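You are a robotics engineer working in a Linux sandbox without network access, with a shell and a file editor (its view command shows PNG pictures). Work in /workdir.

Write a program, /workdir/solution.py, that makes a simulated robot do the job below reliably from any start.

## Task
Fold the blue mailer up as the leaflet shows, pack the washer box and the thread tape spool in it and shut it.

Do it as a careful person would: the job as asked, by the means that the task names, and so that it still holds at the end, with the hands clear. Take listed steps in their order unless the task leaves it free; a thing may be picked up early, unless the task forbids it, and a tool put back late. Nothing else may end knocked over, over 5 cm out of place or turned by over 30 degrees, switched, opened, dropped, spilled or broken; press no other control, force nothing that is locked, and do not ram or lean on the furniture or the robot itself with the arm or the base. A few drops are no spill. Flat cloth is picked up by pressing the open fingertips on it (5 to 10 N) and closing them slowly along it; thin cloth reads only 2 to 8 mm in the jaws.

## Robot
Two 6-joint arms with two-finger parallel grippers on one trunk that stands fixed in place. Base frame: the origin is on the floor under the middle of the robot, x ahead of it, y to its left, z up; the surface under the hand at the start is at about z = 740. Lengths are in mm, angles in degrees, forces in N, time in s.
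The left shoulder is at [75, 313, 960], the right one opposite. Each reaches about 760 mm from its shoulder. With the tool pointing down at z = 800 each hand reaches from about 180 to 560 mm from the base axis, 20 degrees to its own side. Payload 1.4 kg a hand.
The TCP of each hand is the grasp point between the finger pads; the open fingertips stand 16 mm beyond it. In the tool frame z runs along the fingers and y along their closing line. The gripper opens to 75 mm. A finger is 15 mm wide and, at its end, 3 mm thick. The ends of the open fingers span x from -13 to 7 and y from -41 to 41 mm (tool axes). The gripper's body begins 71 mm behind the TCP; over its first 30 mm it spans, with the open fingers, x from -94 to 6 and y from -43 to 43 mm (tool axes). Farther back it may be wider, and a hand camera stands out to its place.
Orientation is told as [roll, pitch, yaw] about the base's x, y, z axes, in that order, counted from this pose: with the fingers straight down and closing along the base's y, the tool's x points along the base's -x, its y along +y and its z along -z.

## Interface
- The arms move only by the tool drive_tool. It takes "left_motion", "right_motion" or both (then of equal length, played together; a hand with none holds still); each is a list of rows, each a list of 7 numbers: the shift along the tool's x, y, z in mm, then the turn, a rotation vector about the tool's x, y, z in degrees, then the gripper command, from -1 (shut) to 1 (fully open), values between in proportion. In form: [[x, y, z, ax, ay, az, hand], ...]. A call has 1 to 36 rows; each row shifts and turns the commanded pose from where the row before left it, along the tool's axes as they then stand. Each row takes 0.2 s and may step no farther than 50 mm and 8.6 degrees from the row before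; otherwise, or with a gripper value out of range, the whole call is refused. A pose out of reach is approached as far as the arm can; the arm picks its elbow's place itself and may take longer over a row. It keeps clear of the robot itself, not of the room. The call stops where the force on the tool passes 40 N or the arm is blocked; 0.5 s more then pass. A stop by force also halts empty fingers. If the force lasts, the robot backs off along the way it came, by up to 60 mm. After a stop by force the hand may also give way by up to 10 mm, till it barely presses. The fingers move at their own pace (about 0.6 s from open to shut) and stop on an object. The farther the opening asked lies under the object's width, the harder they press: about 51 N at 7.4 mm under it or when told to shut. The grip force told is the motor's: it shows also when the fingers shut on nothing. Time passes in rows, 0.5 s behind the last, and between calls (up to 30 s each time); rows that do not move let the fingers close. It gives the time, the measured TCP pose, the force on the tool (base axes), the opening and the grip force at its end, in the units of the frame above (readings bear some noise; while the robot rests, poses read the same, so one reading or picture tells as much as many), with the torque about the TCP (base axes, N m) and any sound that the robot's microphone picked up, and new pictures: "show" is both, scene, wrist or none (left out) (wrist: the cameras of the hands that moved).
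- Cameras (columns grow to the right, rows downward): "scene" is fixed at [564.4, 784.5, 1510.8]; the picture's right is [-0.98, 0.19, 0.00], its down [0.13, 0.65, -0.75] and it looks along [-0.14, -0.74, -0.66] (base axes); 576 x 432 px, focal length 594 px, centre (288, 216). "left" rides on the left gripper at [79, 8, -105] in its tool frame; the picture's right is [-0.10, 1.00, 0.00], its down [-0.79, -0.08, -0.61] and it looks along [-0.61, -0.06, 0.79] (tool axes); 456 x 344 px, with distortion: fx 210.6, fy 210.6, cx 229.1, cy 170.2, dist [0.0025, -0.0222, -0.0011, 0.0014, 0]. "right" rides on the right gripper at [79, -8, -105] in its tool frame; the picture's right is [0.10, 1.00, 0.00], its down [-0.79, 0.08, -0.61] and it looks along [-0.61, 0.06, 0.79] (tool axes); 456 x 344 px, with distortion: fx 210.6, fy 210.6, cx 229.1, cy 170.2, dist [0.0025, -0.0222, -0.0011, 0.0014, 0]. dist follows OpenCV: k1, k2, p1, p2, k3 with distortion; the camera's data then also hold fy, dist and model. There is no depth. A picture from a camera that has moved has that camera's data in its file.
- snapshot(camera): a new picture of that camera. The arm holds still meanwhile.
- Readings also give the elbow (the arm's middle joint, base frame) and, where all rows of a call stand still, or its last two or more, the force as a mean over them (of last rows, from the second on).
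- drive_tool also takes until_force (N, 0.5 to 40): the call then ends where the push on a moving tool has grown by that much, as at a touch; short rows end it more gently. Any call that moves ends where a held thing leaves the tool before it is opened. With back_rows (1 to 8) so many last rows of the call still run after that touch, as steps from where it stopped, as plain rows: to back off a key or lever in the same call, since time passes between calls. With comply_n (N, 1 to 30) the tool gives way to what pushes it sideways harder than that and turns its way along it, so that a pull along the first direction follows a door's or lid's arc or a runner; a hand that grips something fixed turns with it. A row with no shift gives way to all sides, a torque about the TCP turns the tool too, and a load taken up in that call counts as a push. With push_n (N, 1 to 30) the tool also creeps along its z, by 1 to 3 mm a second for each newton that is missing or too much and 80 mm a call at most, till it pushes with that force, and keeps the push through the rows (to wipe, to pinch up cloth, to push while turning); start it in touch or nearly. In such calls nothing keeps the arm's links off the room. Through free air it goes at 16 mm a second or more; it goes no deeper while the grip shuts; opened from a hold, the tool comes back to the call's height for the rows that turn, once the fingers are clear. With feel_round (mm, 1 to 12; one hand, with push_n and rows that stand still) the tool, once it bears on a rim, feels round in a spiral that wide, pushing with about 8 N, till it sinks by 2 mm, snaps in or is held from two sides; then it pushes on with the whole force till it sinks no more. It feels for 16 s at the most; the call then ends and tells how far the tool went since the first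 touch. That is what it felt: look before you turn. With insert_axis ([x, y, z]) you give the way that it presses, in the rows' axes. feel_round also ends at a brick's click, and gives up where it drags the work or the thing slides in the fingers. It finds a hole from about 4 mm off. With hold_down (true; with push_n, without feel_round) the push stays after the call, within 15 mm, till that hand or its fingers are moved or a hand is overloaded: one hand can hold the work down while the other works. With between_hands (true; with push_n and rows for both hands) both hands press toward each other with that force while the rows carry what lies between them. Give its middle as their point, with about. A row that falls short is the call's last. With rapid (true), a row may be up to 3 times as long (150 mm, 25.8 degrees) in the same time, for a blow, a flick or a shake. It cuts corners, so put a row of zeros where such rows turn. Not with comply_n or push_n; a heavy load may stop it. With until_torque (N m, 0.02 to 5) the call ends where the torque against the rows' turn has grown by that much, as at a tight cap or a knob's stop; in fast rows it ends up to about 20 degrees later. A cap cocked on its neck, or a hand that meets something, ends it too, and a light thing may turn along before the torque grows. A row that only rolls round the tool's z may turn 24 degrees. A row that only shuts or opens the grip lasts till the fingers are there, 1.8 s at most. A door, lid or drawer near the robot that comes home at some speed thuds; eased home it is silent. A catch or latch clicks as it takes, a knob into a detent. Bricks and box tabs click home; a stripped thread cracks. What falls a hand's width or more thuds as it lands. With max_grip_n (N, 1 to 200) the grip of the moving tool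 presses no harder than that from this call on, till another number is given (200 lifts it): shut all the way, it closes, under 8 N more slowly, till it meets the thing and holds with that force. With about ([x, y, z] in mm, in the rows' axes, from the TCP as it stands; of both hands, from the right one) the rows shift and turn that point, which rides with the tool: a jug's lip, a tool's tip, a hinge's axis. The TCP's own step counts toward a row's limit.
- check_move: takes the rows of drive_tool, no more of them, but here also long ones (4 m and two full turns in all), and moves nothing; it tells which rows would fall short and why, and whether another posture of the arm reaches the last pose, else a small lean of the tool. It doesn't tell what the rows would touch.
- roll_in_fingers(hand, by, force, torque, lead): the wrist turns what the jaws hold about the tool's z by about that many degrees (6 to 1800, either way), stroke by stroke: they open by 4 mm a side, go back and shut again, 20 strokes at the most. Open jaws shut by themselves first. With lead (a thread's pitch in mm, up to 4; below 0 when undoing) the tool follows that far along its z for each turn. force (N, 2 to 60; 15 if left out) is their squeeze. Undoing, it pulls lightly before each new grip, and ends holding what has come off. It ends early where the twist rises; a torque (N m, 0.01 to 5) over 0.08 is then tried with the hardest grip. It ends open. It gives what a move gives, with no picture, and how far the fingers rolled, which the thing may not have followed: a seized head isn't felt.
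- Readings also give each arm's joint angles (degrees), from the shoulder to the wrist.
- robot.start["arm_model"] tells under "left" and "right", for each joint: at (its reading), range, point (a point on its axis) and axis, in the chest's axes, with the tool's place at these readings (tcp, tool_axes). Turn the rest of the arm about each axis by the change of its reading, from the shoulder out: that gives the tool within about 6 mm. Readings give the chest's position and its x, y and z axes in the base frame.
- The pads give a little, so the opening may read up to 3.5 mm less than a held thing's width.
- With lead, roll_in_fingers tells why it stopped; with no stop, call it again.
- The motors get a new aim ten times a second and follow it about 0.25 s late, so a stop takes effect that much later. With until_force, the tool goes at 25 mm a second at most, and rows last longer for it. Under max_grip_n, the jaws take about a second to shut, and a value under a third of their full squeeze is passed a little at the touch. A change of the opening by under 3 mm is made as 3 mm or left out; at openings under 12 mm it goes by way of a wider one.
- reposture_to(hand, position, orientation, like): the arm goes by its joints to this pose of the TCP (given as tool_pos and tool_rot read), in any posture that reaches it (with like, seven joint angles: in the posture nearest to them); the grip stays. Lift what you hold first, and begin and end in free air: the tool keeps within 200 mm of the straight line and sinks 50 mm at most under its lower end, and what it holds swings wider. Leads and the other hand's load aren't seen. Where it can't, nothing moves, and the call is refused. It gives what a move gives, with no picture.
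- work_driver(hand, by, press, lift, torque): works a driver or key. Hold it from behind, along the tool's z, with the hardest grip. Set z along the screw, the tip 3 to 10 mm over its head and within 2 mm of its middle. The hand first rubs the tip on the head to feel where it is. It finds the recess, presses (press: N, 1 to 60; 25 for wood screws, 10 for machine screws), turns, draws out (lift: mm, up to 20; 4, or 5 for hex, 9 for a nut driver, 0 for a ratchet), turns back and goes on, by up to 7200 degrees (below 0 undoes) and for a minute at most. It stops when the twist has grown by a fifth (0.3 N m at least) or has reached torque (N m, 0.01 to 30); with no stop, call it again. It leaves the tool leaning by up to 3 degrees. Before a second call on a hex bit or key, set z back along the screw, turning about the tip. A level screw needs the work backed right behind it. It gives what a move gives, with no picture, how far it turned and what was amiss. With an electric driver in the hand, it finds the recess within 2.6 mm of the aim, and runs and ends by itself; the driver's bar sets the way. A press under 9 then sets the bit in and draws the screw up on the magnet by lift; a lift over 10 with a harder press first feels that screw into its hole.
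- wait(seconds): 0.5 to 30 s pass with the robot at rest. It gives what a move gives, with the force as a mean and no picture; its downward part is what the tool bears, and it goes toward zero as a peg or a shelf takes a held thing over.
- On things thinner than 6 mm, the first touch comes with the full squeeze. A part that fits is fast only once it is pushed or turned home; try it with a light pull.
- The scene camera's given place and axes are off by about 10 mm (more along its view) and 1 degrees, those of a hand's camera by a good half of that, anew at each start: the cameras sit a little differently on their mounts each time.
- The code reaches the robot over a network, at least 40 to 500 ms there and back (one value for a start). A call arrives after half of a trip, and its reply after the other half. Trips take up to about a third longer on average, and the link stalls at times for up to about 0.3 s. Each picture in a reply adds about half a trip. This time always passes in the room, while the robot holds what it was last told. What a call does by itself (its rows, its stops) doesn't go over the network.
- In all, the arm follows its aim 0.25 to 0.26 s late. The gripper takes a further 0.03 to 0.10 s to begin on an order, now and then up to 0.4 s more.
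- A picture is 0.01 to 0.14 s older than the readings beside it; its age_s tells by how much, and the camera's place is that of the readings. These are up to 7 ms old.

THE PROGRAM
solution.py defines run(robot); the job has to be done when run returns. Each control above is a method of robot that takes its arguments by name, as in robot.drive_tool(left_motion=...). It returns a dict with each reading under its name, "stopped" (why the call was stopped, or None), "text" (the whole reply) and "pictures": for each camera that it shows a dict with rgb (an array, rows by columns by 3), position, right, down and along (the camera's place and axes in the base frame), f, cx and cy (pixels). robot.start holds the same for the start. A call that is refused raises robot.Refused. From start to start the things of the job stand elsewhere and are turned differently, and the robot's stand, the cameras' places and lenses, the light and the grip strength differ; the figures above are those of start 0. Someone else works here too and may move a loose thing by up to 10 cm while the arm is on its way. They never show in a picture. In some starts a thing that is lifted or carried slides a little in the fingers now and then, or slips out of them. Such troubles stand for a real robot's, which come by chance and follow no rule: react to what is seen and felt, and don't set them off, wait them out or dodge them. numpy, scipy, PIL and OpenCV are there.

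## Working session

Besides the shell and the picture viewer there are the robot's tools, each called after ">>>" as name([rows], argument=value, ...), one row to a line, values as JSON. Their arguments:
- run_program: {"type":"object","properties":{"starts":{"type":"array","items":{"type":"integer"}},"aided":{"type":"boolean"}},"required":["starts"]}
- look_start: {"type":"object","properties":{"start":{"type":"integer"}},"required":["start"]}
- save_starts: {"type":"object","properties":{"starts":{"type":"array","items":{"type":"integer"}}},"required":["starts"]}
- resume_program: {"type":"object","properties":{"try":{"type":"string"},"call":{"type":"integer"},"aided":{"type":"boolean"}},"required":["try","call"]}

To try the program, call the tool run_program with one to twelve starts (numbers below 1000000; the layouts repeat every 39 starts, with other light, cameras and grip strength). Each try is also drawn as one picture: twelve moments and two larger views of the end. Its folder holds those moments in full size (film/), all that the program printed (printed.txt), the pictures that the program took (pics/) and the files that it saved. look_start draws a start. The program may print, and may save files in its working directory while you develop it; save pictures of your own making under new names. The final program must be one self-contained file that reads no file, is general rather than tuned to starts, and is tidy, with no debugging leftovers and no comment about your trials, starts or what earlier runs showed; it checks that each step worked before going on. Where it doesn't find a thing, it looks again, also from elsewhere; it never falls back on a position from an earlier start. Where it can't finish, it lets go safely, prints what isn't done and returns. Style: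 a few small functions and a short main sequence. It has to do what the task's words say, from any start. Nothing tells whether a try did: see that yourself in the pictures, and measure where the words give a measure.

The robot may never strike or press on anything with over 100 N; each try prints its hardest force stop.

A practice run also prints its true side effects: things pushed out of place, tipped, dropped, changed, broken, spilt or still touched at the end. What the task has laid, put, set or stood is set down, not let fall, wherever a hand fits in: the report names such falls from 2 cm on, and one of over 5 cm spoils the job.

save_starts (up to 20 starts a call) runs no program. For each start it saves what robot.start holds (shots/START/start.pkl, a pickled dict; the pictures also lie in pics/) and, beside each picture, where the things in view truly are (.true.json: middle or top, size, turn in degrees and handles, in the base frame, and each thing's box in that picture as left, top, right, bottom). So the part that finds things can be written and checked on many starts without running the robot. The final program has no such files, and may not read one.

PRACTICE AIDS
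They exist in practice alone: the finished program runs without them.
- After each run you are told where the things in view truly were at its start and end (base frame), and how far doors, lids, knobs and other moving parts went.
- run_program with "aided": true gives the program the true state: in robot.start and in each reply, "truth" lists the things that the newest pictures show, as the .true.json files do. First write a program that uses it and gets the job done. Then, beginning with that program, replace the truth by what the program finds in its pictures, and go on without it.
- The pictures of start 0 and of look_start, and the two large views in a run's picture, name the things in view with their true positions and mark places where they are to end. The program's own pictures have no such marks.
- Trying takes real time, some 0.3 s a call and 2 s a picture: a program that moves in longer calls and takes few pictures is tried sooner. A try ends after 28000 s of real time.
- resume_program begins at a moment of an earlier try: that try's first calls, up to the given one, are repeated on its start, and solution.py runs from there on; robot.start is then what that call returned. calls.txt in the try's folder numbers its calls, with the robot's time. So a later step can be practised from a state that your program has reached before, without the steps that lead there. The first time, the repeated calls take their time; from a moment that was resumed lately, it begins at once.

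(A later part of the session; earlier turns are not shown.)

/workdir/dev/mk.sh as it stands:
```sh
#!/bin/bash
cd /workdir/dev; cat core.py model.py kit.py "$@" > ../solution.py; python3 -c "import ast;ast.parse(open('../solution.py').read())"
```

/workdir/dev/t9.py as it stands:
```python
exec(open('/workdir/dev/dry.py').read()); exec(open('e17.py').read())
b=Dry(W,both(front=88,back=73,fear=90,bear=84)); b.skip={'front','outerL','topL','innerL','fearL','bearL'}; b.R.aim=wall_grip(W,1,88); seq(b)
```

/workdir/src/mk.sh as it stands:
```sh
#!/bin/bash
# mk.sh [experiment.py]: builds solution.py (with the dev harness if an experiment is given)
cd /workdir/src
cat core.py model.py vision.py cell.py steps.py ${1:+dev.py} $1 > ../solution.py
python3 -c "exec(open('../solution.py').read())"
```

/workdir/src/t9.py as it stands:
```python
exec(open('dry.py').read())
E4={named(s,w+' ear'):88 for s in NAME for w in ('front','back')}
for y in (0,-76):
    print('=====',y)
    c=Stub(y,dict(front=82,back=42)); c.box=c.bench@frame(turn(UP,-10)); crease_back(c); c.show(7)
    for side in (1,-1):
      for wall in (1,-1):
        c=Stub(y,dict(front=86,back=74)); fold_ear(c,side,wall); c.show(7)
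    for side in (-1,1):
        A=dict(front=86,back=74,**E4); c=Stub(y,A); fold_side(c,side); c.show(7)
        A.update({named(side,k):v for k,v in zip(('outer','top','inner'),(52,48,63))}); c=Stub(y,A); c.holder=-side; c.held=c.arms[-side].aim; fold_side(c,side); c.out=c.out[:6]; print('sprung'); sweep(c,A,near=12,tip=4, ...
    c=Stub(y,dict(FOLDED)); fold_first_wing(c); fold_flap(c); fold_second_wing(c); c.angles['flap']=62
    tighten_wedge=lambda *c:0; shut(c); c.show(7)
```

```bash
cd /workdir; for s in 336 338 309 265 322; do echo "-- $s $(grep -c prop_side runs/106_start$s/log.txt)"; grep -A1 -E "LOOK .* (attempt|catch_side)" runs/106_start$s/log.txt | grep -v "^--" | tail -8 | cut -c1-150 | sed -E 's/ cpu [0-9.]+//; s/(L|R)(fe|be|w)=[-0-9?]+ ?//g'; grep -E "stopped in|heard" runs/106_start$s/log.txt | grep -v "left the tool" | cut -c1-90; done
```

```text
-- 336 2
  LOOK 110 attempt:1745 est [354.   24.1 -95.5] front=82 back=74 Lo=52 Lt=40 Li=54 
        true [352.0, 24.0, 741.0] -96.0 t0 front=82? back=80? Lo=52 Lt=53 Li=36 
  LOOK 115 catch_side:1270 est [391.9   2.5 -90.3] front=82 back=87 lid=4 Rt=3 Lo=50 Lt=40 Li=54 
        true [390.0, 3.0, 742.0] -90.0 t0 front=89? back=87 lid=4 Lo=50? Lt=53 Li=36 
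  LOOK 149 attempt:1745 est [392.7 -11.5 -91.8] front=88 back=89 Ro=31 Rt=43 Ri=59 Lo=89 Lt=92 Li=90 
        true [390.0, -11.0, 741.0] -92.0 t0 front=89? back=89? Ro=28 Rt=45 Ri=24 Lo=90 Lt=93 Li=86 
  LOOK 159 catch_side:1270 est [405.2   4.5 -88.4] front=87 back=90 Ro=51 Rt=46 Ri=62 Lo=93 Lt=92 Li=90 
        true [404.0, 0.0, 742.0] -89.0 t0 front=88 back=89 Ro=90? Rt=45 Ri=24 Lo=90 Lt=93 Li=86 
    TEXT 123 heard: click, click
    TEXT 165 heard: click, click
-- 338 2
  LOOK 119 attempt:1745 est [390.3 -20.2 -86.2] front=82 back=78 lid=3 Rt=4 Lo=53 Lt=49 Li=65 
        true [404.0, -29.0, 741.0] -87.0 t0 front=82? back=80? Lo=52 Lt=53 Li=35 
  LOOK 124 catch_side:1270 est [395.9  -3.8 -91.8] front=81 back=86 lid=5 Rt=5 Ri=3 Lo=50 Lt=45 Li=62 
        true [409.0, -11.0, 742.0] -92.0 t0 front=82 back=88 lid=4 Lo=50? Lt=53 Li=35 
  LOOK 166 attempt:1745 est [381.6 -14.4 -94.5] front=90 back=89 Ro=39 Rt=40 Ri=55 Lo=90 Lt=95 Li=86 
        true [393.0, -23.0, 741.0] -96.0 t0 front=91? back=90? Ro=38 Rt=45 Ri=24 Lo=90 Lt=94 Li=86 
  LOOK 176 catch_side:1270 est [379.3   1.1 -88. ] front=90 back=90 Ro=52 Rt=45 Ri=61 Lo=93 Lt=94 Li=86 
        true [392.0, -10.0, 742.0] -90.0 t0 front=90 back=90 Ro=90? Rt=46 Ri=24 Lo=90 Lt=94 Li=86 
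    TEXT 134 heard: click, click
    TEXT 183 heard: click, click
-- 309 2
  LOOK 125 attempt:1745 est [369.6  -1.1 -94.1] front=82 back=79 Lo=54 Lt=49 Li=64 
        true [371.0, 2.0, 741.0] -93.0 t0 front=83? back=80? Lo=51 Lt=53 Li=36 
  LOOK 130 catch_side:1270 est [385.9  -1.  -90.7] front=82 back=86 Lo=53 Lt=47 Li=61 
        true [386.0, 4.0, 742.0] -90.0 t0 front=90? back=86 lid=4 Lo=51? Lt=52 Li=36 
  LOOK 161 attempt:1745 est [377.3 -13.3 -93.4] front=90 back=87 Ro=39 Rt=40 Ri=56 Lo=91 Lt=93 Li=88 
        true [377.0, -9.0, 741.0] -93.0 t0 front=91? back=88? Ro=37 Rt=45 Ri=23 Lo=90 Lt=93 Li=86 
  LOOK 171 catch_side:1270 est [386.9   3.2 -89.6] front=88 back=88 Ro=52 Rt=45 Ri=60 Lo=94 Lt=93 Li=89 
        true [390.0, 4.0, 743.0] -90.0 t1 front=90 back=88 Ro=90? Rt=46 Ri=23 Lo=90 Lt=93 Li=86 
    TEXT 137 heard: click, click
    TEXT 178 heard: click, click
-- 265 2
  LOOK 107 attempt:1745 est [356.1 -27.4 -93.4] front=83 back=75 Lo=53 Lt=50 Li=65 
        true [348.0, -26.0, 741.0] -94.0 t0 front=83? back=81? Lo=52 Lt=55 Li=32 
  LOOK 112 catch_side:1270 est [383.6 -18.  -93.5] front=82 back=86 lid=4 Lo=51 Lt=45 Li=61 
        true [374.0, -17.0, 742.0] -94.0 t0 front=89? back=86 lid=4 Lo=51? Lt=55 Li=32 
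  LOOK 143 attempt:1745 est [380.  -33.7 -96.3] front=90 back=87 Ro=34 Rt=42 Ri=56 Lo=90 Lt=84 Li=91 
        true [370.0, -33.0, 741.0] -97.0 t0 front=90? back=89? Ro=32 Rt=30 Ri=40 Lo=90 Lt=93 Li=87 
  LOOK 153 catch_side:1270 est [395.8 -20.1 -91. ] front=88 back=89 Ro=52 Rt=46 Ri=62 Lo=93 Lt=84 Li=91 
        true [388.0, -22.0, 743.0] -92.0 t2 front=90 back=89 Ro=90? Rt=30 Ri=40 Lo=90 Lt=92 Li=87 
    TEXT 119 heard: click, click
    TEXT 164 heard: click, click
-- 322 2
  LOOK 109 attempt:1745 est [362.2  35.1 -85.9] front=82 back=76 Lo=53 Lt=50 Li=66 
        true [362.0, 32.0, 741.0] -87.0 t0 front=82? back=81? Lo=51 Lt=51 Li=37 
  LOOK 114 catch_side:1270 est [389.6  45.7 -86.4] front=82 back=88 Rt=3 Ri=3 Lo=52 Lt=46 Li=63 
        true [388.0, 44.0, 743.0] -87.0 t1 front=89? back=87 lid=4 Lo=51? Lt=51 Li=37 
  LOOK 145 attempt:1745 est [385.1  22.3 -90.8] front=89 back=89 Ro=32 Rt=42 Ri=58 Lo=90 Lt=91 Li=90 
        true [383.0, 20.0, 741.0] -92.0 t0 front=89? back=90? Ro=29 Rt=30 Ri=39 Lo=90 Lt=93 Li=86 
  LOOK 155 catch_side:1270 est [385.3  49.  -84.4] front=88 back=90 Ro=51 Rt=45 Ri=60 Lo=92 Lt=91 Li=90 
        true [385.0, 43.0, 742.0] -86.0 t0 front=89 back=90 Ro=90? Rt=31 Ri=40 Lo=90 Lt=93 Li=86 
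    TEXT 121 heard: click, click
    TEXT 163 heard: click, click
```

```bash
cd /workdir/src; ./mk.sh; python3 t9.py | tail -2; awk 'length>120' ../solution.py; wc -l ../solution.py; mkdir -p ../tmp/bak107; cp *.py mk.sh ../tmp/bak107/; cp ../solution.py ../tmp/bak107/solution.py
```

```text
sprung
   tuck_flap:872 r [ -0. -31.  69.] [ 56.  23. 138. -19. 124. -44.] 7
1779 ../solution.py
```

```bash
cd /workdir; diff tmp/bak101/solution.py solution.py
```

```text
755d754
<                 check(not stop or "left the tool" in stop, stop)
756a756
>                 check(not stop or near or "left the tool" in stop, stop)    # a bump next to the aim is a mere landing
953,954c953,954
<                       press(side, start, 4, -9 * UP, 10), press(side, start, 4, pull), press(side, end, 4, pull, 12),
<                       press(side, end, 5, pace=10), press(side, end, 30, pace=15),
---
>                       press(side, start, 2, -2 * UP, 2), press(side, start, 4, -9 * UP), press(side, start, 4, pull),
>                       press(side, end, 4, pull, 12), press(side, end, 5, pace=10), press(side, end, 30, pace=15),
1237,1241c1237,1239
< def raise_side(cell, side):
<     """With the box rolled, the free hand gets under the lifted side; then it raises that side,
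<     and turns its inner wall half over."""
<     cell.clicked = False
<     box, under = roll_box(cell, side), on_inner_wall(20, 15, 40)
---
> def get_under(cell, side, point):
>     """With the box rolled, the free hand gets under the lifted side, to this point. Gives the frame of that side."""
>     box = roll_box(cell, side)
1243c1241
<     cell.go(side, *(astride(F, under + [out, 0, up], 58, 0, pace=pace)
---
>     cell.go(side, *(astride(F, point + [out, 0, up], 58, 0, pace=pace)
1245a1244,1250
>     return F
> 
> 
> def raise_side(cell, side):
>     """Raises a flat side, and turns its inner wall half over."""
>     cell.clicked = False
>     F = get_under(cell, side, on_inner_wall(20, 15, 40))
1251a1257,1267
> def prop_side(cell, side):
>     """Bends an outer wall up again that has been pulled down with its inner wall still bent."""
>     def prop(raised, force=0):
>         return astride(F, on_inner_wall(raised, 0, -19), 55, 0, force * tilted(-raised))
>     F = get_under(cell, side, on_inner_wall(50, 0, -15))
>     cell.go(side, *(prop(raised, raised / 30) for raised in (60, 75, 90)))
>     cell.wait(8)
>     cell.rest({side: [prop(70, 1), prop(45), prop(45).shifted(55 * F[:3, 0] + 25 * UP)]})
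>     cell.angles.update(side_angles(side, *SPRUNG))
> 
> 
1275,1276c1291,1292
<     def inner(x, height, gap, out=0, down=0):
<         return astride(F, [x, 0, height], 0, gap, [out, down / 4, -down])
---
>     def inner(x, height, gap, out=0, down=0, pace=12):
>         return astride(F, [x, 0, height], 0, gap, [out, down / 4, -down], pace)
1278c1294
<     cell.go(side, inner(57, 24, 30, 0, 1), inner(51, 15, 36, 0, 1), inner(49, 4, 38, 0, 3))
---
>     cell.go(side, inner(57, 24, 30, 0, 1), inner(51, 15, 36, 0, 1, pace=7), inner(49, 4, 38, 0, 3, pace=3))
1314c1330
<     sprung = cell.angles[named(side, "outer")] > 25
---
>     sprung = cell.angles[named(side, "top")] + cell.angles[named(side, "inner")] > 60
1316a1333,1334
>     elif cell.angles[named(side, "outer")] < 40:
>         prop_side(cell, side)
```

>>> run_program(starts=[340,341,342,343,344,345,346,347,348,349,350,351])

```text
start 340: the program ran to its end; ended at 692 s after 238 calls; force stops 0; side effects: none; picture: runs/107_start340/film.png
truly, at the start (base frame, mm): blue mailer middle [277.0, -183.0, 741.0], turned -124.0 degrees; washer box middle [420.0, 78.0, 749.0], turned 25.0 degrees; blue mailer inside top [280.0, -185.0, 743.0], turned -124.0 degrees; thread tape spool middle [492.0, 35.0, 748.0], turned 24.0 degrees; blue mailer right lid wing middle [360.0, -356.0, 741.0], turned to 0.0 degrees (shut 90.0, open 0.0); blue mailer lid middle [414.0, -274.0, 741.0], turned to -0.0 degrees (shut 90.0, open 0.0); blue mailer back wall middle [346.0, -229.0, 741.0], turned to -0.0 degrees (shut 90.0, open 0.0); blue mailer right back ear middle [285.0, -318.0, 741.0], turned to 0.0 degrees (shut 90.0, open 0.0); blue mailer tuck flap middle [478.0, -317.0, 741.0],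 turned to -0.0 degrees (shut 90.0, open 0.0); blue mailer right outer wall middle [212.0, -280.0, 741.0], turned to -0.0 degrees (shut 90.0, open 0.0); blue mailer left lid wing middle [469.0, -192.0, 741.0], turned to 0.0 degrees (shut 90.0, open 0.0); blue mailer right wall top middle [194.0, -307.0, 741.0], turned to 0.0 degrees (shut 90.0, open 0.0); blue mailer left back ear middle [405.0, -138.0, 741.0], turned to 0.0 degrees (shut 90.0, open 0.0); blue mailer right inner wall middle [176.0, -334.0, 741.0], turned to 0.0 degrees (shut 90.0, open 0.0); leaflet middle [579.0, -442.0, 873.0], turned -139.0 degrees; blue mailer left outer wall middle [342.0, -85.0, 741.0], turned to -0.0 degrees (shut 90.0, open 0.0)
truly, at the end (base frame, mm): blue mailer right wall top middle [396.0, -87.0, 799.0], turned to 92.8 degrees (shut 90.0, open 0.0); blue mailer left wall top middle [403.0, 84.0, 799.0], turned to 92.4 degrees (shut 90.0, open 0.0); blue mailer right outer wall middle [396.0, -90.0, 771.0], turned to 89.5 degrees (shut 90.0, open 0.0); blue mailer right inner wall middle [396.0, -83.0, 771.0], turned to 86.5 degrees (shut 90.0, open 0.0); blue mailer right lid wing middle [397.0, -77.0, 776.0], turned to 93.7 degrees (shut 90.0, open 0.0); blue mailer left outer wall middle [403.0, 87.0, 771.0], turned to 89.5 degrees (shut 90.0, open 0.0); blue mailer left inner wall middle [403.0, 80.0, 771.0], turned to 86.9 degrees (shut 90.0, open 0.0); blue mailer left lid wing middle [404.0, 74.0, 776.0], turned to 93.6 degrees (shut 90.0, open 0.0); blue mailer lid middle [400.0, -2.0, 797.0], turned to 91.3 degrees (shut 90.0, open 0.0); blue mailer front wall middle [345.0, 1.0, 770.0], turned to 89.2 degrees (shut 90.0, open 0.0); blue mailer back wall middle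 [453.0, -4.0, 771.0], turned to 91.2 degrees (shut 90.0, open 0.0); leaflet middle [579.0, -442.0, 873.0], turned -139.0 degrees; yellow dish towel middle [693.0, -42.0, 768.0], its own corners [[734.0, -161.0, 746.0], [697.0, -60.0, 741.0], [659.0, 41.0, 741.0], [757.0, -21.0, 741.0]], 16% lying open
truly, parts that move: blue mailer right lid wing turns from 90 (shut) to 0 (open) degrees: 0 at the start, -1.3 to 161.2 on the way, 93.7 at the end; blue mailer lid turns from 90 (shut) to 0 (open) degrees: -0 at the start, -1.7 to 91.3 on the way, 91.3 at the end; blue mailer back wall turns from 90 (shut) to 0 (open) degrees: -0 at the start, -0.1 to 137.2 on the way, 91.2 at the end; blue mailer right back ear turns from 90 (shut) to 0 (open) degrees: 0 at the start, -3.6 to 152.9 on the way, 89.5 at the end; blue mailer tuck flap turns from 90 (shut) to 0 (open) degrees: -0 at the start, -1.3 to 126.2 on the way, 88.2 at the end; blue mailer right outer wall turns from 90 (shut) to 0 (open) degrees: -0 at the start, -0.1 to 90.4 on the way, 89.5 at the end; blue mailer left lid wing turns from 90 (shut) to 0 (open) degrees: 0 at the start, -0.3 to 158.7 on the way, 93.6 at the end; blue mailer right wall top turns from 90 (shut) to 0 (open) degrees: 0 at the start, -0.1 to 99 on the way, 92.8 at the end
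The mailer is folded, packed and shut.

start 341: the program ran to its end; ended at 637 s after 230 calls; force stops 0; side effects: none; picture: runs/107_start341/film.png
truly, at the start (base frame, mm): blue mailer middle [482.0, -197.0, 741.0], turned -167.0 degrees; washer box middle [586.0, 65.0, 749.0], turned 23.0 degrees; blue mailer inside top [483.0, -201.0, 743.0], turned -167.0 degrees; thread tape spool middle [645.0, -26.0, 748.0], turned 52.0 degrees; blue mailer right wall top middle [336.0, -231.0, 741.0], turned to 0.0 degrees (shut 90.0, open 0.0); blue mailer right inner wall middle [305.0, -239.0, 741.0], turned to 0.0 degrees (shut 90.0, open 0.0); blue mailer right outer wall middle [368.0, -224.0, 741.0], turned to -0.0 degrees (shut 90.0, open 0.0); blue mailer right front ear middle [357.0, -142.0, 741.0], turned to -0.0 degrees (shut 90.0, open 0.0); blue mailer right back ear middle [395.0, -301.0, 741.0], turned to 0.0 degrees (shut 90.0, open 0.0); blue mailer right lid wing middle [425.0, -380.0, 741.0], turned to 0.0 degrees (shut 90.0, open 0.0); blue mailer front wall middle [463.0, -116.0, 741.0], turned to 0.0 degrees (shut 90.0, open 0.0); blue mailer back wall middle [501.0, -278.0, 741.0], turned to -0.0 degrees (shut 90.0, open 0.0); blue mailer lid middle [520.0, -357.0, 741.0], turned to -0.0 degrees (shut 90.0, open 0.0); blue mailer left outer wall middle [596.0, -169.0, 741.0], turned to -0.0 degrees (shut 90.0, open 0.0); blue mailer left front ear middle [569.0, -92.0, 741.0], turned to -0.0 degrees (shut 90.0, open 0.0); blue mailer left back ear middle [607.0, -251.0, 741.0], turned to 0.0 degrees (shut 90.0, open 0.0)
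truly, at the end (base frame, mm): blue mailer right wall top middle [392.0, -152.0, 799.0], turned to 92.8 degrees (shut 90.0, open 0.0); blue mailer left wall top middle [417.0, 16.0, 799.0], turned to 92.9 degrees (shut 90.0, open 0.0); blue mailer right outer wall middle [392.0, -156.0, 771.0], turned to 89.5 degrees (shut 90.0, open 0.0); blue mailer right inner wall middle [393.0, -149.0, 771.0], turned to 86.5 degrees (shut 90.0, open 0.0); blue mailer left outer wall middle [417.0, 20.0, 771.0], turned to 89.5 degrees (shut 90.0, open 0.0); blue mailer right lid wing middle [394.0, -142.0, 776.0], turned to 95.4 degrees (shut 90.0, open 0.0); blue mailer left inner wall middle [416.0, 12.0, 771.0], turned to 86.4 degrees (shut 90.0, open 0.0); blue mailer left lid wing middle [416.0, 6.0, 776.0], turned to 95.1 degrees (shut 90.0, open 0.0); blue mailer lid middle [405.0, -68.0, 797.0], turned to 91.3 degrees (shut 90.0, open 0.0); blue mailer front wall middle [351.0, -60.0, 770.0], turned to 89.2 degrees (shut 90.0, open 0.0); blue mailer back wall middle [457.0, -76.0, 771.0], turned to 91.2 degrees (shut 90.0, open 0.0)
truly, parts that move: blue mailer right wall top turns from 90 (shut) to 0 (open) degrees: 0 at the start, -0.3 to 95.6 on the way, 92.8 at the end; blue mailer right inner wall turns from 90 (shut) to 0 (open) degrees: 0 at the start, 0 to 106 on the way, 86.5 at the end; blue mailer right outer wall turns from 90 (shut) to 0 (open) degrees: -0 at the start, -1 to 90.4 on the way, 89.5 at the end; blue mailer right front ear turns from 90 (shut) to 0 (open) degrees: -0 at the start, -3.4 to 146.9 on the way, 89.5 at the end; blue mailer right back ear turns from 90 (shut) to 0 (open) degrees: 0 at the start, -3.6 to 152.7 on the way, 89.5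 at the end; blue mailer right lid wing turns from 90 (shut) to 0 (open) degrees: 0 at the start, -1.8 to 162.2 on the way, 95.4 at the end; blue mailer front wall turns from 90 (shut) to 0 (open) degrees: 0 at the start, 0 to 137.3 on the way, 89.2 at the end; blue mailer back wall turns from 90 (shut) to 0 (open) degrees: -0 at the start, -0 to 137.3 on the way, 91.2 at the end
The mailer is folded, packed and shut.

start 342: the program ran to its end; ended at 613 s after 223 calls; force stops 0; side effects: none; picture: runs/107_start342/film.png
truly, at the start (base frame, mm): blue mailer middle [416.0, -2.0, 741.0], turned -166.0 degrees; washer box middle [624.0, 252.0, 749.0], turned -45.0 degrees; blue mailer inside top [417.0, -6.0, 743.0], turned -166.0 degrees; thread tape spool middle [690.0, 181.0, 748.0], turned 46.0 degrees; blue mailer right inner wall middle [240.0, -45.0, 741.0], turned to 0.0 degrees (shut 90.0, open 0.0); blue mailer right wall top middle [271.0, -37.0, 741.0], turned to 0.0 degrees (shut 90.0, open 0.0); blue mailer front wall middle [397.0, 78.0, 741.0], turned to 0.0 degrees (shut 90.0, open 0.0); blue mailer right outer wall middle [302.0, -30.0, 741.0], turned to -0.0 degrees (shut 90.0, open 0.0); blue mailer right back ear middle [330.0, -107.0, 741.0], turned to 0.0 degrees (shut 90.0, open 0.0); blue mailer right front ear middle [292.0, 52.0, 741.0], turned to -0.0 degrees (shut 90.0, open 0.0); blue mailer right lid wing middle [359.0, -186.0, 741.0], turned to 0.0 degrees (shut 90.0, open 0.0); blue mailer left front ear middle [503.0, 103.0, 741.0], turned to -0.0 degrees (shut 90.0, open 0.0); blue mailer back wall middle [436.0, -83.0, 741.0], turned to -0.0 degrees (shut 90.0, open 0.0); blue mailer lid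 middle [455.0, -162.0, 741.0], turned to -0.0 degrees (shut 90.0, open 0.0); blue mailer left outer wall middle [531.0, 25.0, 741.0], turned to -0.0 degrees (shut 90.0, open 0.0); blue mailer tuck flap middle [473.0, -238.0, 741.0], turned to -0.0 degrees (shut 90.0, open 0.0)
truly, at the end (base frame, mm): blue mailer right wall top middle [387.0, -89.0, 799.0], turned to 92.9 degrees (shut 90.0, open 0.0); blue mailer left wall top middle [392.0, 81.0, 799.0], turned to 92.4 degrees (shut 90.0, open 0.0); blue mailer right outer wall middle [387.0, -93.0, 771.0], turned to 89.5 degrees (shut 90.0, open 0.0); blue mailer right inner wall middle [387.0, -85.0, 771.0], turned to 86.4 degrees (shut 90.0, open 0.0); blue mailer right lid wing middle [388.0, -79.0, 776.0], turned to 94.3 degrees (shut 90.0, open 0.0); blue mailer left outer wall middle [393.0, 84.0, 771.0], turned to 89.5 degrees (shut 90.0, open 0.0); blue mailer left inner wall middle [392.0, 77.0, 771.0], turned to 86.9 degrees (shut 90.0, open 0.0); blue mailer left lid wing middle [393.0, 71.0, 776.0], turned to 95.2 degrees (shut 90.0, open 0.0); blue mailer lid middle [390.0, -4.0, 797.0], turned to 91.3 degrees (shut 90.0, open 0.0); blue mailer front wall middle [335.0, -2.0, 770.0], turned to 89.2 degrees (shut 90.0, open 0.0); blue mailer back wall middle [443.0, -6.0, 771.0], turned to 91.2 degrees (shut 90.0, open 0.0)
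truly, parts that move: blue mailer right inner wall turns from 90 (shut) to 0 (open) degrees: 0 at the start, 0 to 107.5 on the way, 86.4 at the end; blue mailer right wall top turns from 90 (shut) to 0 (open) degrees: 0 at the start, -0.4 to 99.3 on the way, 92.9 at the end; blue mailer front wall turns from 90 (shut) to 0 (open) degrees: 0 at the start, 0 to 137.8 on the way, 89.2 at the end; blue mailer right outer wall turns from 90 (shut) to 0 (open) degrees: -0 at the start, -0 to 90.4 on the way, 89.5 at the end; blue mailer right back ear turns from 90 (shut) to 0 (open) degrees: 0 at the start, -3.6 to 152.7 on the way, 89.5 at the end; blue mailer right front ear turns from 90 (shut) to 0 (open) degrees: -0 at the start, -4.2 to 152.3 on the way, 89.5 at the end; blue mailer right lid wing turns from 90 (shut) to 0 (open) degrees: 0 at the start, -1.2 to 164.7 on the way, 94.3 at the end; blue mailer left front ear turns from 90 (shut) to 0 (open) degrees: -0 at the start, -4.2 to 139.7 on the way, 89.5 at the end
The mailer is folded, packed and shut.

start 343: the program ran to its end; ended at 675 s after 222 calls; force stops 0; side effects: none; picture: runs/107_start343/film.png
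truly, at the start (base frame, mm): blue mailer middle [354.0, -127.0, 741.0], turned -173.0 degrees; washer box middle [492.0, 89.0, 749.0], turned 22.0 degrees; blue mailer inside top [355.0, -131.0, 743.0], turned -173.0 degrees; thread tape spool middle [602.0, -34.0, 748.0], turned 54.0 degrees; blue mailer right outer wall middle [237.0, -141.0, 741.0], turned to -0.0 degrees (shut 90.0, open 0.0); blue mailer right back ear middle [256.0, -221.0, 741.0], turned to 0.0 degrees (shut 90.0, open 0.0); blue mailer right wall top middle [205.0, -145.0, 741.0], turned to 0.0 degrees (shut 90.0, open 0.0); blue mailer back wall middle [364.0, -210.0, 741.0], turned to -0.0 degrees (shut 90.0, open 0.0); blue mailer right front ear middle [237.0, -59.0, 741.0], turned to -0.0 degrees (shut 90.0, open 0.0); blue mailer front wall middle [344.0, -45.0, 741.0], turned to 0.0 degrees (shut 90.0, open 0.0); blue mailer right inner wall middle [174.0, -149.0, 741.0], turned to 0.0 degrees (shut 90.0, open 0.0); blue mailer right lid wing middle [276.0, -303.0, 741.0], turned to 0.0 degrees (shut 90.0, open 0.0); blue mailer lid middle [374.0, -291.0, 741.0], turned to -0.0 degrees (shut 90.0, open 0.0); blue mailer left outer wall middle [471.0, -113.0, 741.0], turned to -0.0 degrees (shut 90.0, open 0.0); blue mailer left back ear middle [472.0, -195.0, 741.0], turned to 0.0 degrees (shut 90.0, open 0.0); blue mailer left front ear middle [452.0, -33.0, 741.0], turned to -0.0 degrees (shut 90.0, open 0.0)
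truly, at the end (base frame, mm): blue mailer right wall top middle [372.0, -102.0, 799.0], turned to 92.8 degrees (shut 90.0, open 0.0); blue mailer left wall top middle [389.0, 67.0, 799.0], turned to 92.4 degrees (shut 90.0, open 0.0); blue mailer right outer wall middle [372.0, -105.0, 771.0], turned to 89.5 degrees (shut 90.0, open 0.0); blue mailer right inner wall middle [373.0, -98.0, 771.0], turned to 86.5 degrees (shut 90.0, open 0.0); blue mailer right lid wing middle [374.0, -92.0, 776.0], turned to 95.1 degrees (shut 90.0, open 0.0); blue mailer left outer wall middle [389.0, 71.0, 771.0], turned to 89.5 degrees (shut 90.0, open 0.0); blue mailer left inner wall middle [388.0, 64.0, 771.0], turned to 86.9 degrees (shut 90.0, open 0.0); blue mailer left lid wing middle [388.0, 58.0, 776.0], turned to 93.8 degrees (shut 90.0, open 0.0); blue mailer lid middle [381.0, -17.0, 797.0], turned to 91.3 degrees (shut 90.0, open 0.0); blue mailer front wall middle [326.0, -12.0, 770.0], turned to 89.2 degrees (shut 90.0, open 0.0); blue mailer back wall middle [434.0, -22.0, 771.0], turned to 91.2 degrees (shut 90.0, open 0.0); leaflet middle [678.0, -458.0, 873.0], turned -136.0 degrees
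truly, parts that move: blue mailer right outer wall turns from 90 (shut) to 0 (open) degrees: -0 at the start, -1.1 to 90.4 on the way, 89.5 at the end; blue mailer right back ear turns from 90 (shut) to 0 (open) degrees: 0 at the start, -3.5 to 152.3 on the way, 89.5 at the end; blue mailer right wall top turns from 90 (shut) to 0 (open) degrees: 0 at the start, 0 to 99.1 on the way, 92.8 at the end; blue mailer back wall turns from 90 (shut) to 0 (open) degrees: -0 at the start, -0.1 to 137.1 on the way, 91.2 at the end; blue mailer right front ear turns from 90 (shut) to 0 (open) degrees: -0 at the start, -4 to 157.3 on the way, 89.5 at the end; blue mailer front wall turns from 90 (shut) to 0 (open) degrees: 0 at the start, 0 to 137.7 on the way, 89.2 at the end; blue mailer right inner wall turns from 90 (shut) to 0 (open) degrees: 0 at the start, 0 to 110.7 on the way, 86.5 at the end; blue mailer right lid wing turns from 90 (shut) to 0 (open) degrees: 0 at the start, -0.9 to 161.5 on the way, 95.1 at the end
The mailer is folded, packed and shut.

start 344: the program ran to its end; ended at 661 s after 235 calls; force stops 0; side effects: none; picture: runs/107_start344/film.png
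truly, at the start (base frame, mm): blue mailer middle [312.0, -102.0, 741.0], turned -172.0 degrees; washer box middle [504.0, 159.0, 749.0], turned -178.0 degrees; blue mailer inside top [312.0, -106.0, 743.0], turned -172.0 degrees; thread tape spool middle [612.0, 76.0, 748.0], turned 40.0 degrees; blue mailer right outer wall middle [195.0, -119.0, 741.0], turned to -0.0 degrees (shut 90.0, open 0.0); blue mailer right front ear middle [193.0, -37.0, 741.0], turned to -0.0 degrees (shut 90.0, open 0.0); blue mailer front wall middle [300.0, -20.0, 741.0], turned to 0.0 degrees (shut 90.0, open 0.0); blue mailer right wall top middle [163.0, -123.0, 741.0], turned to 0.0 degrees (shut 90.0, open 0.0); blue mailer right back ear middle [216.0, -198.0, 741.0], turned to 0.0 degrees (shut 90.0, open 0.0); blue mailer back wall middle [324.0, -184.0, 741.0], turned to -0.0 degrees (shut 90.0, open 0.0); blue mailer right inner wall middle [132.0, -128.0, 741.0], turned to 0.0 degrees (shut 90.0, open 0.0); blue mailer left outer wall middle [428.0, -85.0, 741.0], turned to -0.0 degrees (shut 90.0, open 0.0); blue mailer left front ear middle [407.0, -6.0, 741.0], turned to -0.0 degrees (shut 90.0, open 0.0); blue mailer right lid wing middle [238.0, -279.0, 741.0], turned to 0.0 degrees (shut 90.0, open 0.0); blue mailer lid middle [335.0, -265.0, 741.0], turned to -0.0 degrees (shut 90.0, open 0.0); blue mailer left back ear middle [431.0, -167.0, 741.0], turned to 0.0 degrees (shut 90.0, open 0.0)
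truly, at the end (base frame, mm): blue mailer right wall top middle [379.0, -86.0, 799.0], turned to 92.9 degrees (shut 90.0, open 0.0); blue mailer left wall top middle [385.0, 85.0, 799.0], turned to 92.7 degrees (shut 90.0, open 0.0); blue mailer right outer wall middle [379.0, -89.0, 771.0], turned to 89.5 degrees (shut 90.0, open 0.0); blue mailer right inner wall middle [379.0, -82.0, 771.0], turned to 86.4 degrees (shut 90.0, open 0.0); blue mailer right lid wing middle [380.0, -75.0, 776.0], turned to 96.8 degrees (shut 90.0, open 0.0); blue mailer left outer wall middle [386.0, 88.0, 771.0], turned to 89.5 degrees (shut 90.0, open 0.0); blue mailer left inner wall middle [385.0, 81.0, 771.0], turned to 86.6 degrees (shut 90.0, open 0.0); blue mailer left lid wing middle [386.0, 74.0, 776.0], turned to 95.4 degrees (shut 90.0, open 0.0); blue mailer lid middle [383.0, 0.0, 797.0], turned to 91.4 degrees (shut 90.0, open 0.0); blue mailer front wall middle [328.0, 2.0, 770.0], turned to 89.3 degrees (shut 90.0, open 0.0); blue mailer back wall middle [436.0, -2.0, 771.0], turned to 91.2 degrees (shut 90.0, open 0.0); leaflet middle [714.0, -388.0, 873.0], turned -114.0 degrees
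truly, parts that move: blue mailer right outer wall turns from 90 (shut) to 0 (open) degrees: -0 at the start, -0.2 to 90.4 on the way, 89.5 at the end; blue mailer right front ear turns from 90 (shut) to 0 (open) degrees: -0 at the start, -4.8 to 154.9 on the way, 89.5 at the end; blue mailer front wall turns from 90 (shut) to 0 (open) degrees: 0 at the start, 0 to 138.2 on the way, 89.3 at the end; blue mailer right wall top turns from 90 (shut) to 0 (open) degrees: 0 at the start, -0.2 to 99.4 on the way, 92.9 at the end; blue mailer right back ear turns from 90 (shut) to 0 (open) degrees: 0 at the start, -4.4 to 151.8 on the way, 89.5 at the end; blue mailer back wall turns from 90 (shut) to 0 (open) degrees: -0 at the start, -0 to 137.5 on the way, 91.2 at the end; blue mailer right inner wall turns from 90 (shut) to 0 (open) degrees: 0 at the start, 0 to 99.4 on the way, 86.4 at the end; blue mailer left outer wall turns from 90 (shut) to 0 (open) degrees: -0 at the start, -0 to 90.4 on the way, 89.5 at the end
The mailer is folded, packed and shut.

start 345: the program ran to its end; ended at 670 s after 230 calls; force stops 0; side effects: none; picture: runs/107_start345/film.png
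truly, at the start (base frame, mm): blue mailer middle [437.0, 83.0, 741.0], turned -90.0 degrees; washer box middle [489.0, 586.0, 749.0], turned 142.0 degrees; blue mailer inside top [441.0, 83.0, 743.0], turned -90.0 degrees; thread tape spool middle [429.0, 409.0, 748.0], turned 73.0 degrees; blue mailer right inner wall middle [436.0, -98.0, 741.0], turned to 0.0 degrees (shut 90.0, open 0.0); blue mailer right wall top middle [436.0, -67.0, 741.0], turned to 0.0 degrees (shut 90.0, open 0.0); blue mailer right front ear middle [355.0, -25.0, 741.0], turned to -0.0 degrees (shut 90.0, open 0.0); blue mailer right outer wall middle [436.0, -34.0, 741.0], turned to -0.0 degrees (shut 90.0, open 0.0); blue mailer right back ear middle [518.0, -26.0, 741.0], turned to 0.0 degrees (shut 90.0, open 0.0)
truly, at the end (base frame, mm): blue mailer right wall top middle [404.0, -85.0, 799.0], turned to 92.9 degrees (shut 90.0, open 0.0); blue mailer left wall top middle [412.0, 85.0, 799.0], turned to 92.6 degrees (shut 90.0, open 0.0); blue mailer right outer wall middle [404.0, -89.0, 771.0], turned to 89.5 degrees (shut 90.0, open 0.0); blue mailer left outer wall middle [412.0, 88.0, 771.0], turned to 89.5 degrees (shut 90.0, open 0.0); blue mailer right inner wall middle [405.0, -81.0, 771.0], turned to 86.4 degrees (shut 90.0, open 0.0); blue mailer right lid wing middle [405.0, -75.0, 776.0], turned to 95.2 degrees (shut 90.0, open 0.0); blue mailer left inner wall middle [412.0, 81.0, 771.0], turned to 86.7 degrees (shut 90.0, open 0.0); blue mailer left lid wing middle [412.0, 75.0, 776.0], turned to 94.0 degrees (shut 90.0, open 0.0); blue mailer lid middle [408.0, 0.0, 797.0], turned to 91.2 degrees (shut 90.0, open 0.0); blue mailer front wall middle [354.0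, 2.0, 770.0], turned to 89.1 degrees (shut 90.0, open 0.0)
truly, parts that move: blue mailer right inner wall turns from 90 (shut) to 0 (open) degrees: 0 at the start, 0 to 111.9 on the way, 86.4 at the end; blue mailer right wall top turns from 90 (shut) to 0 (open) degrees: 0 at the start, -0.3 to 99.3 on the way, 92.9 at the end; blue mailer right front ear turns from 90 (shut) to 0 (open) degrees: -0 at the start, -4.8 to 150 on the way, 89.5 at the end; blue mailer right outer wall turns from 90 (shut) to 0 (open) degrees: -0 at the start, -0.4 to 90.4 on the way, 89.5 at the end; blue mailer right back ear turns from 90 (shut) to 0 (open) degrees: 0 at the start, -3.7 to 155.2 on the way, 89.5 at the end; blue mailer left inner wall turns from 90 (shut) to 0 (open) degrees: 0 at the start, 0 to 108 on the way, 86.7 at the end; blue mailer left wall top turns from 90 (shut) to 0 (open) degrees: 0 at the start, -0.2 to 94.2 on the way, 92.6 at the end; blue mailer left front ear turns from 90 (shut) to 0 (open) degrees: -0 at the start, -4.8 to 145.6 on the way, 89.5 at the end
The mailer is folded, packed and shut.

start 346: the program ran to its end; ended at 621 s after 230 calls; force stops 0; side effects: none; picture: runs/107_start346/film.png
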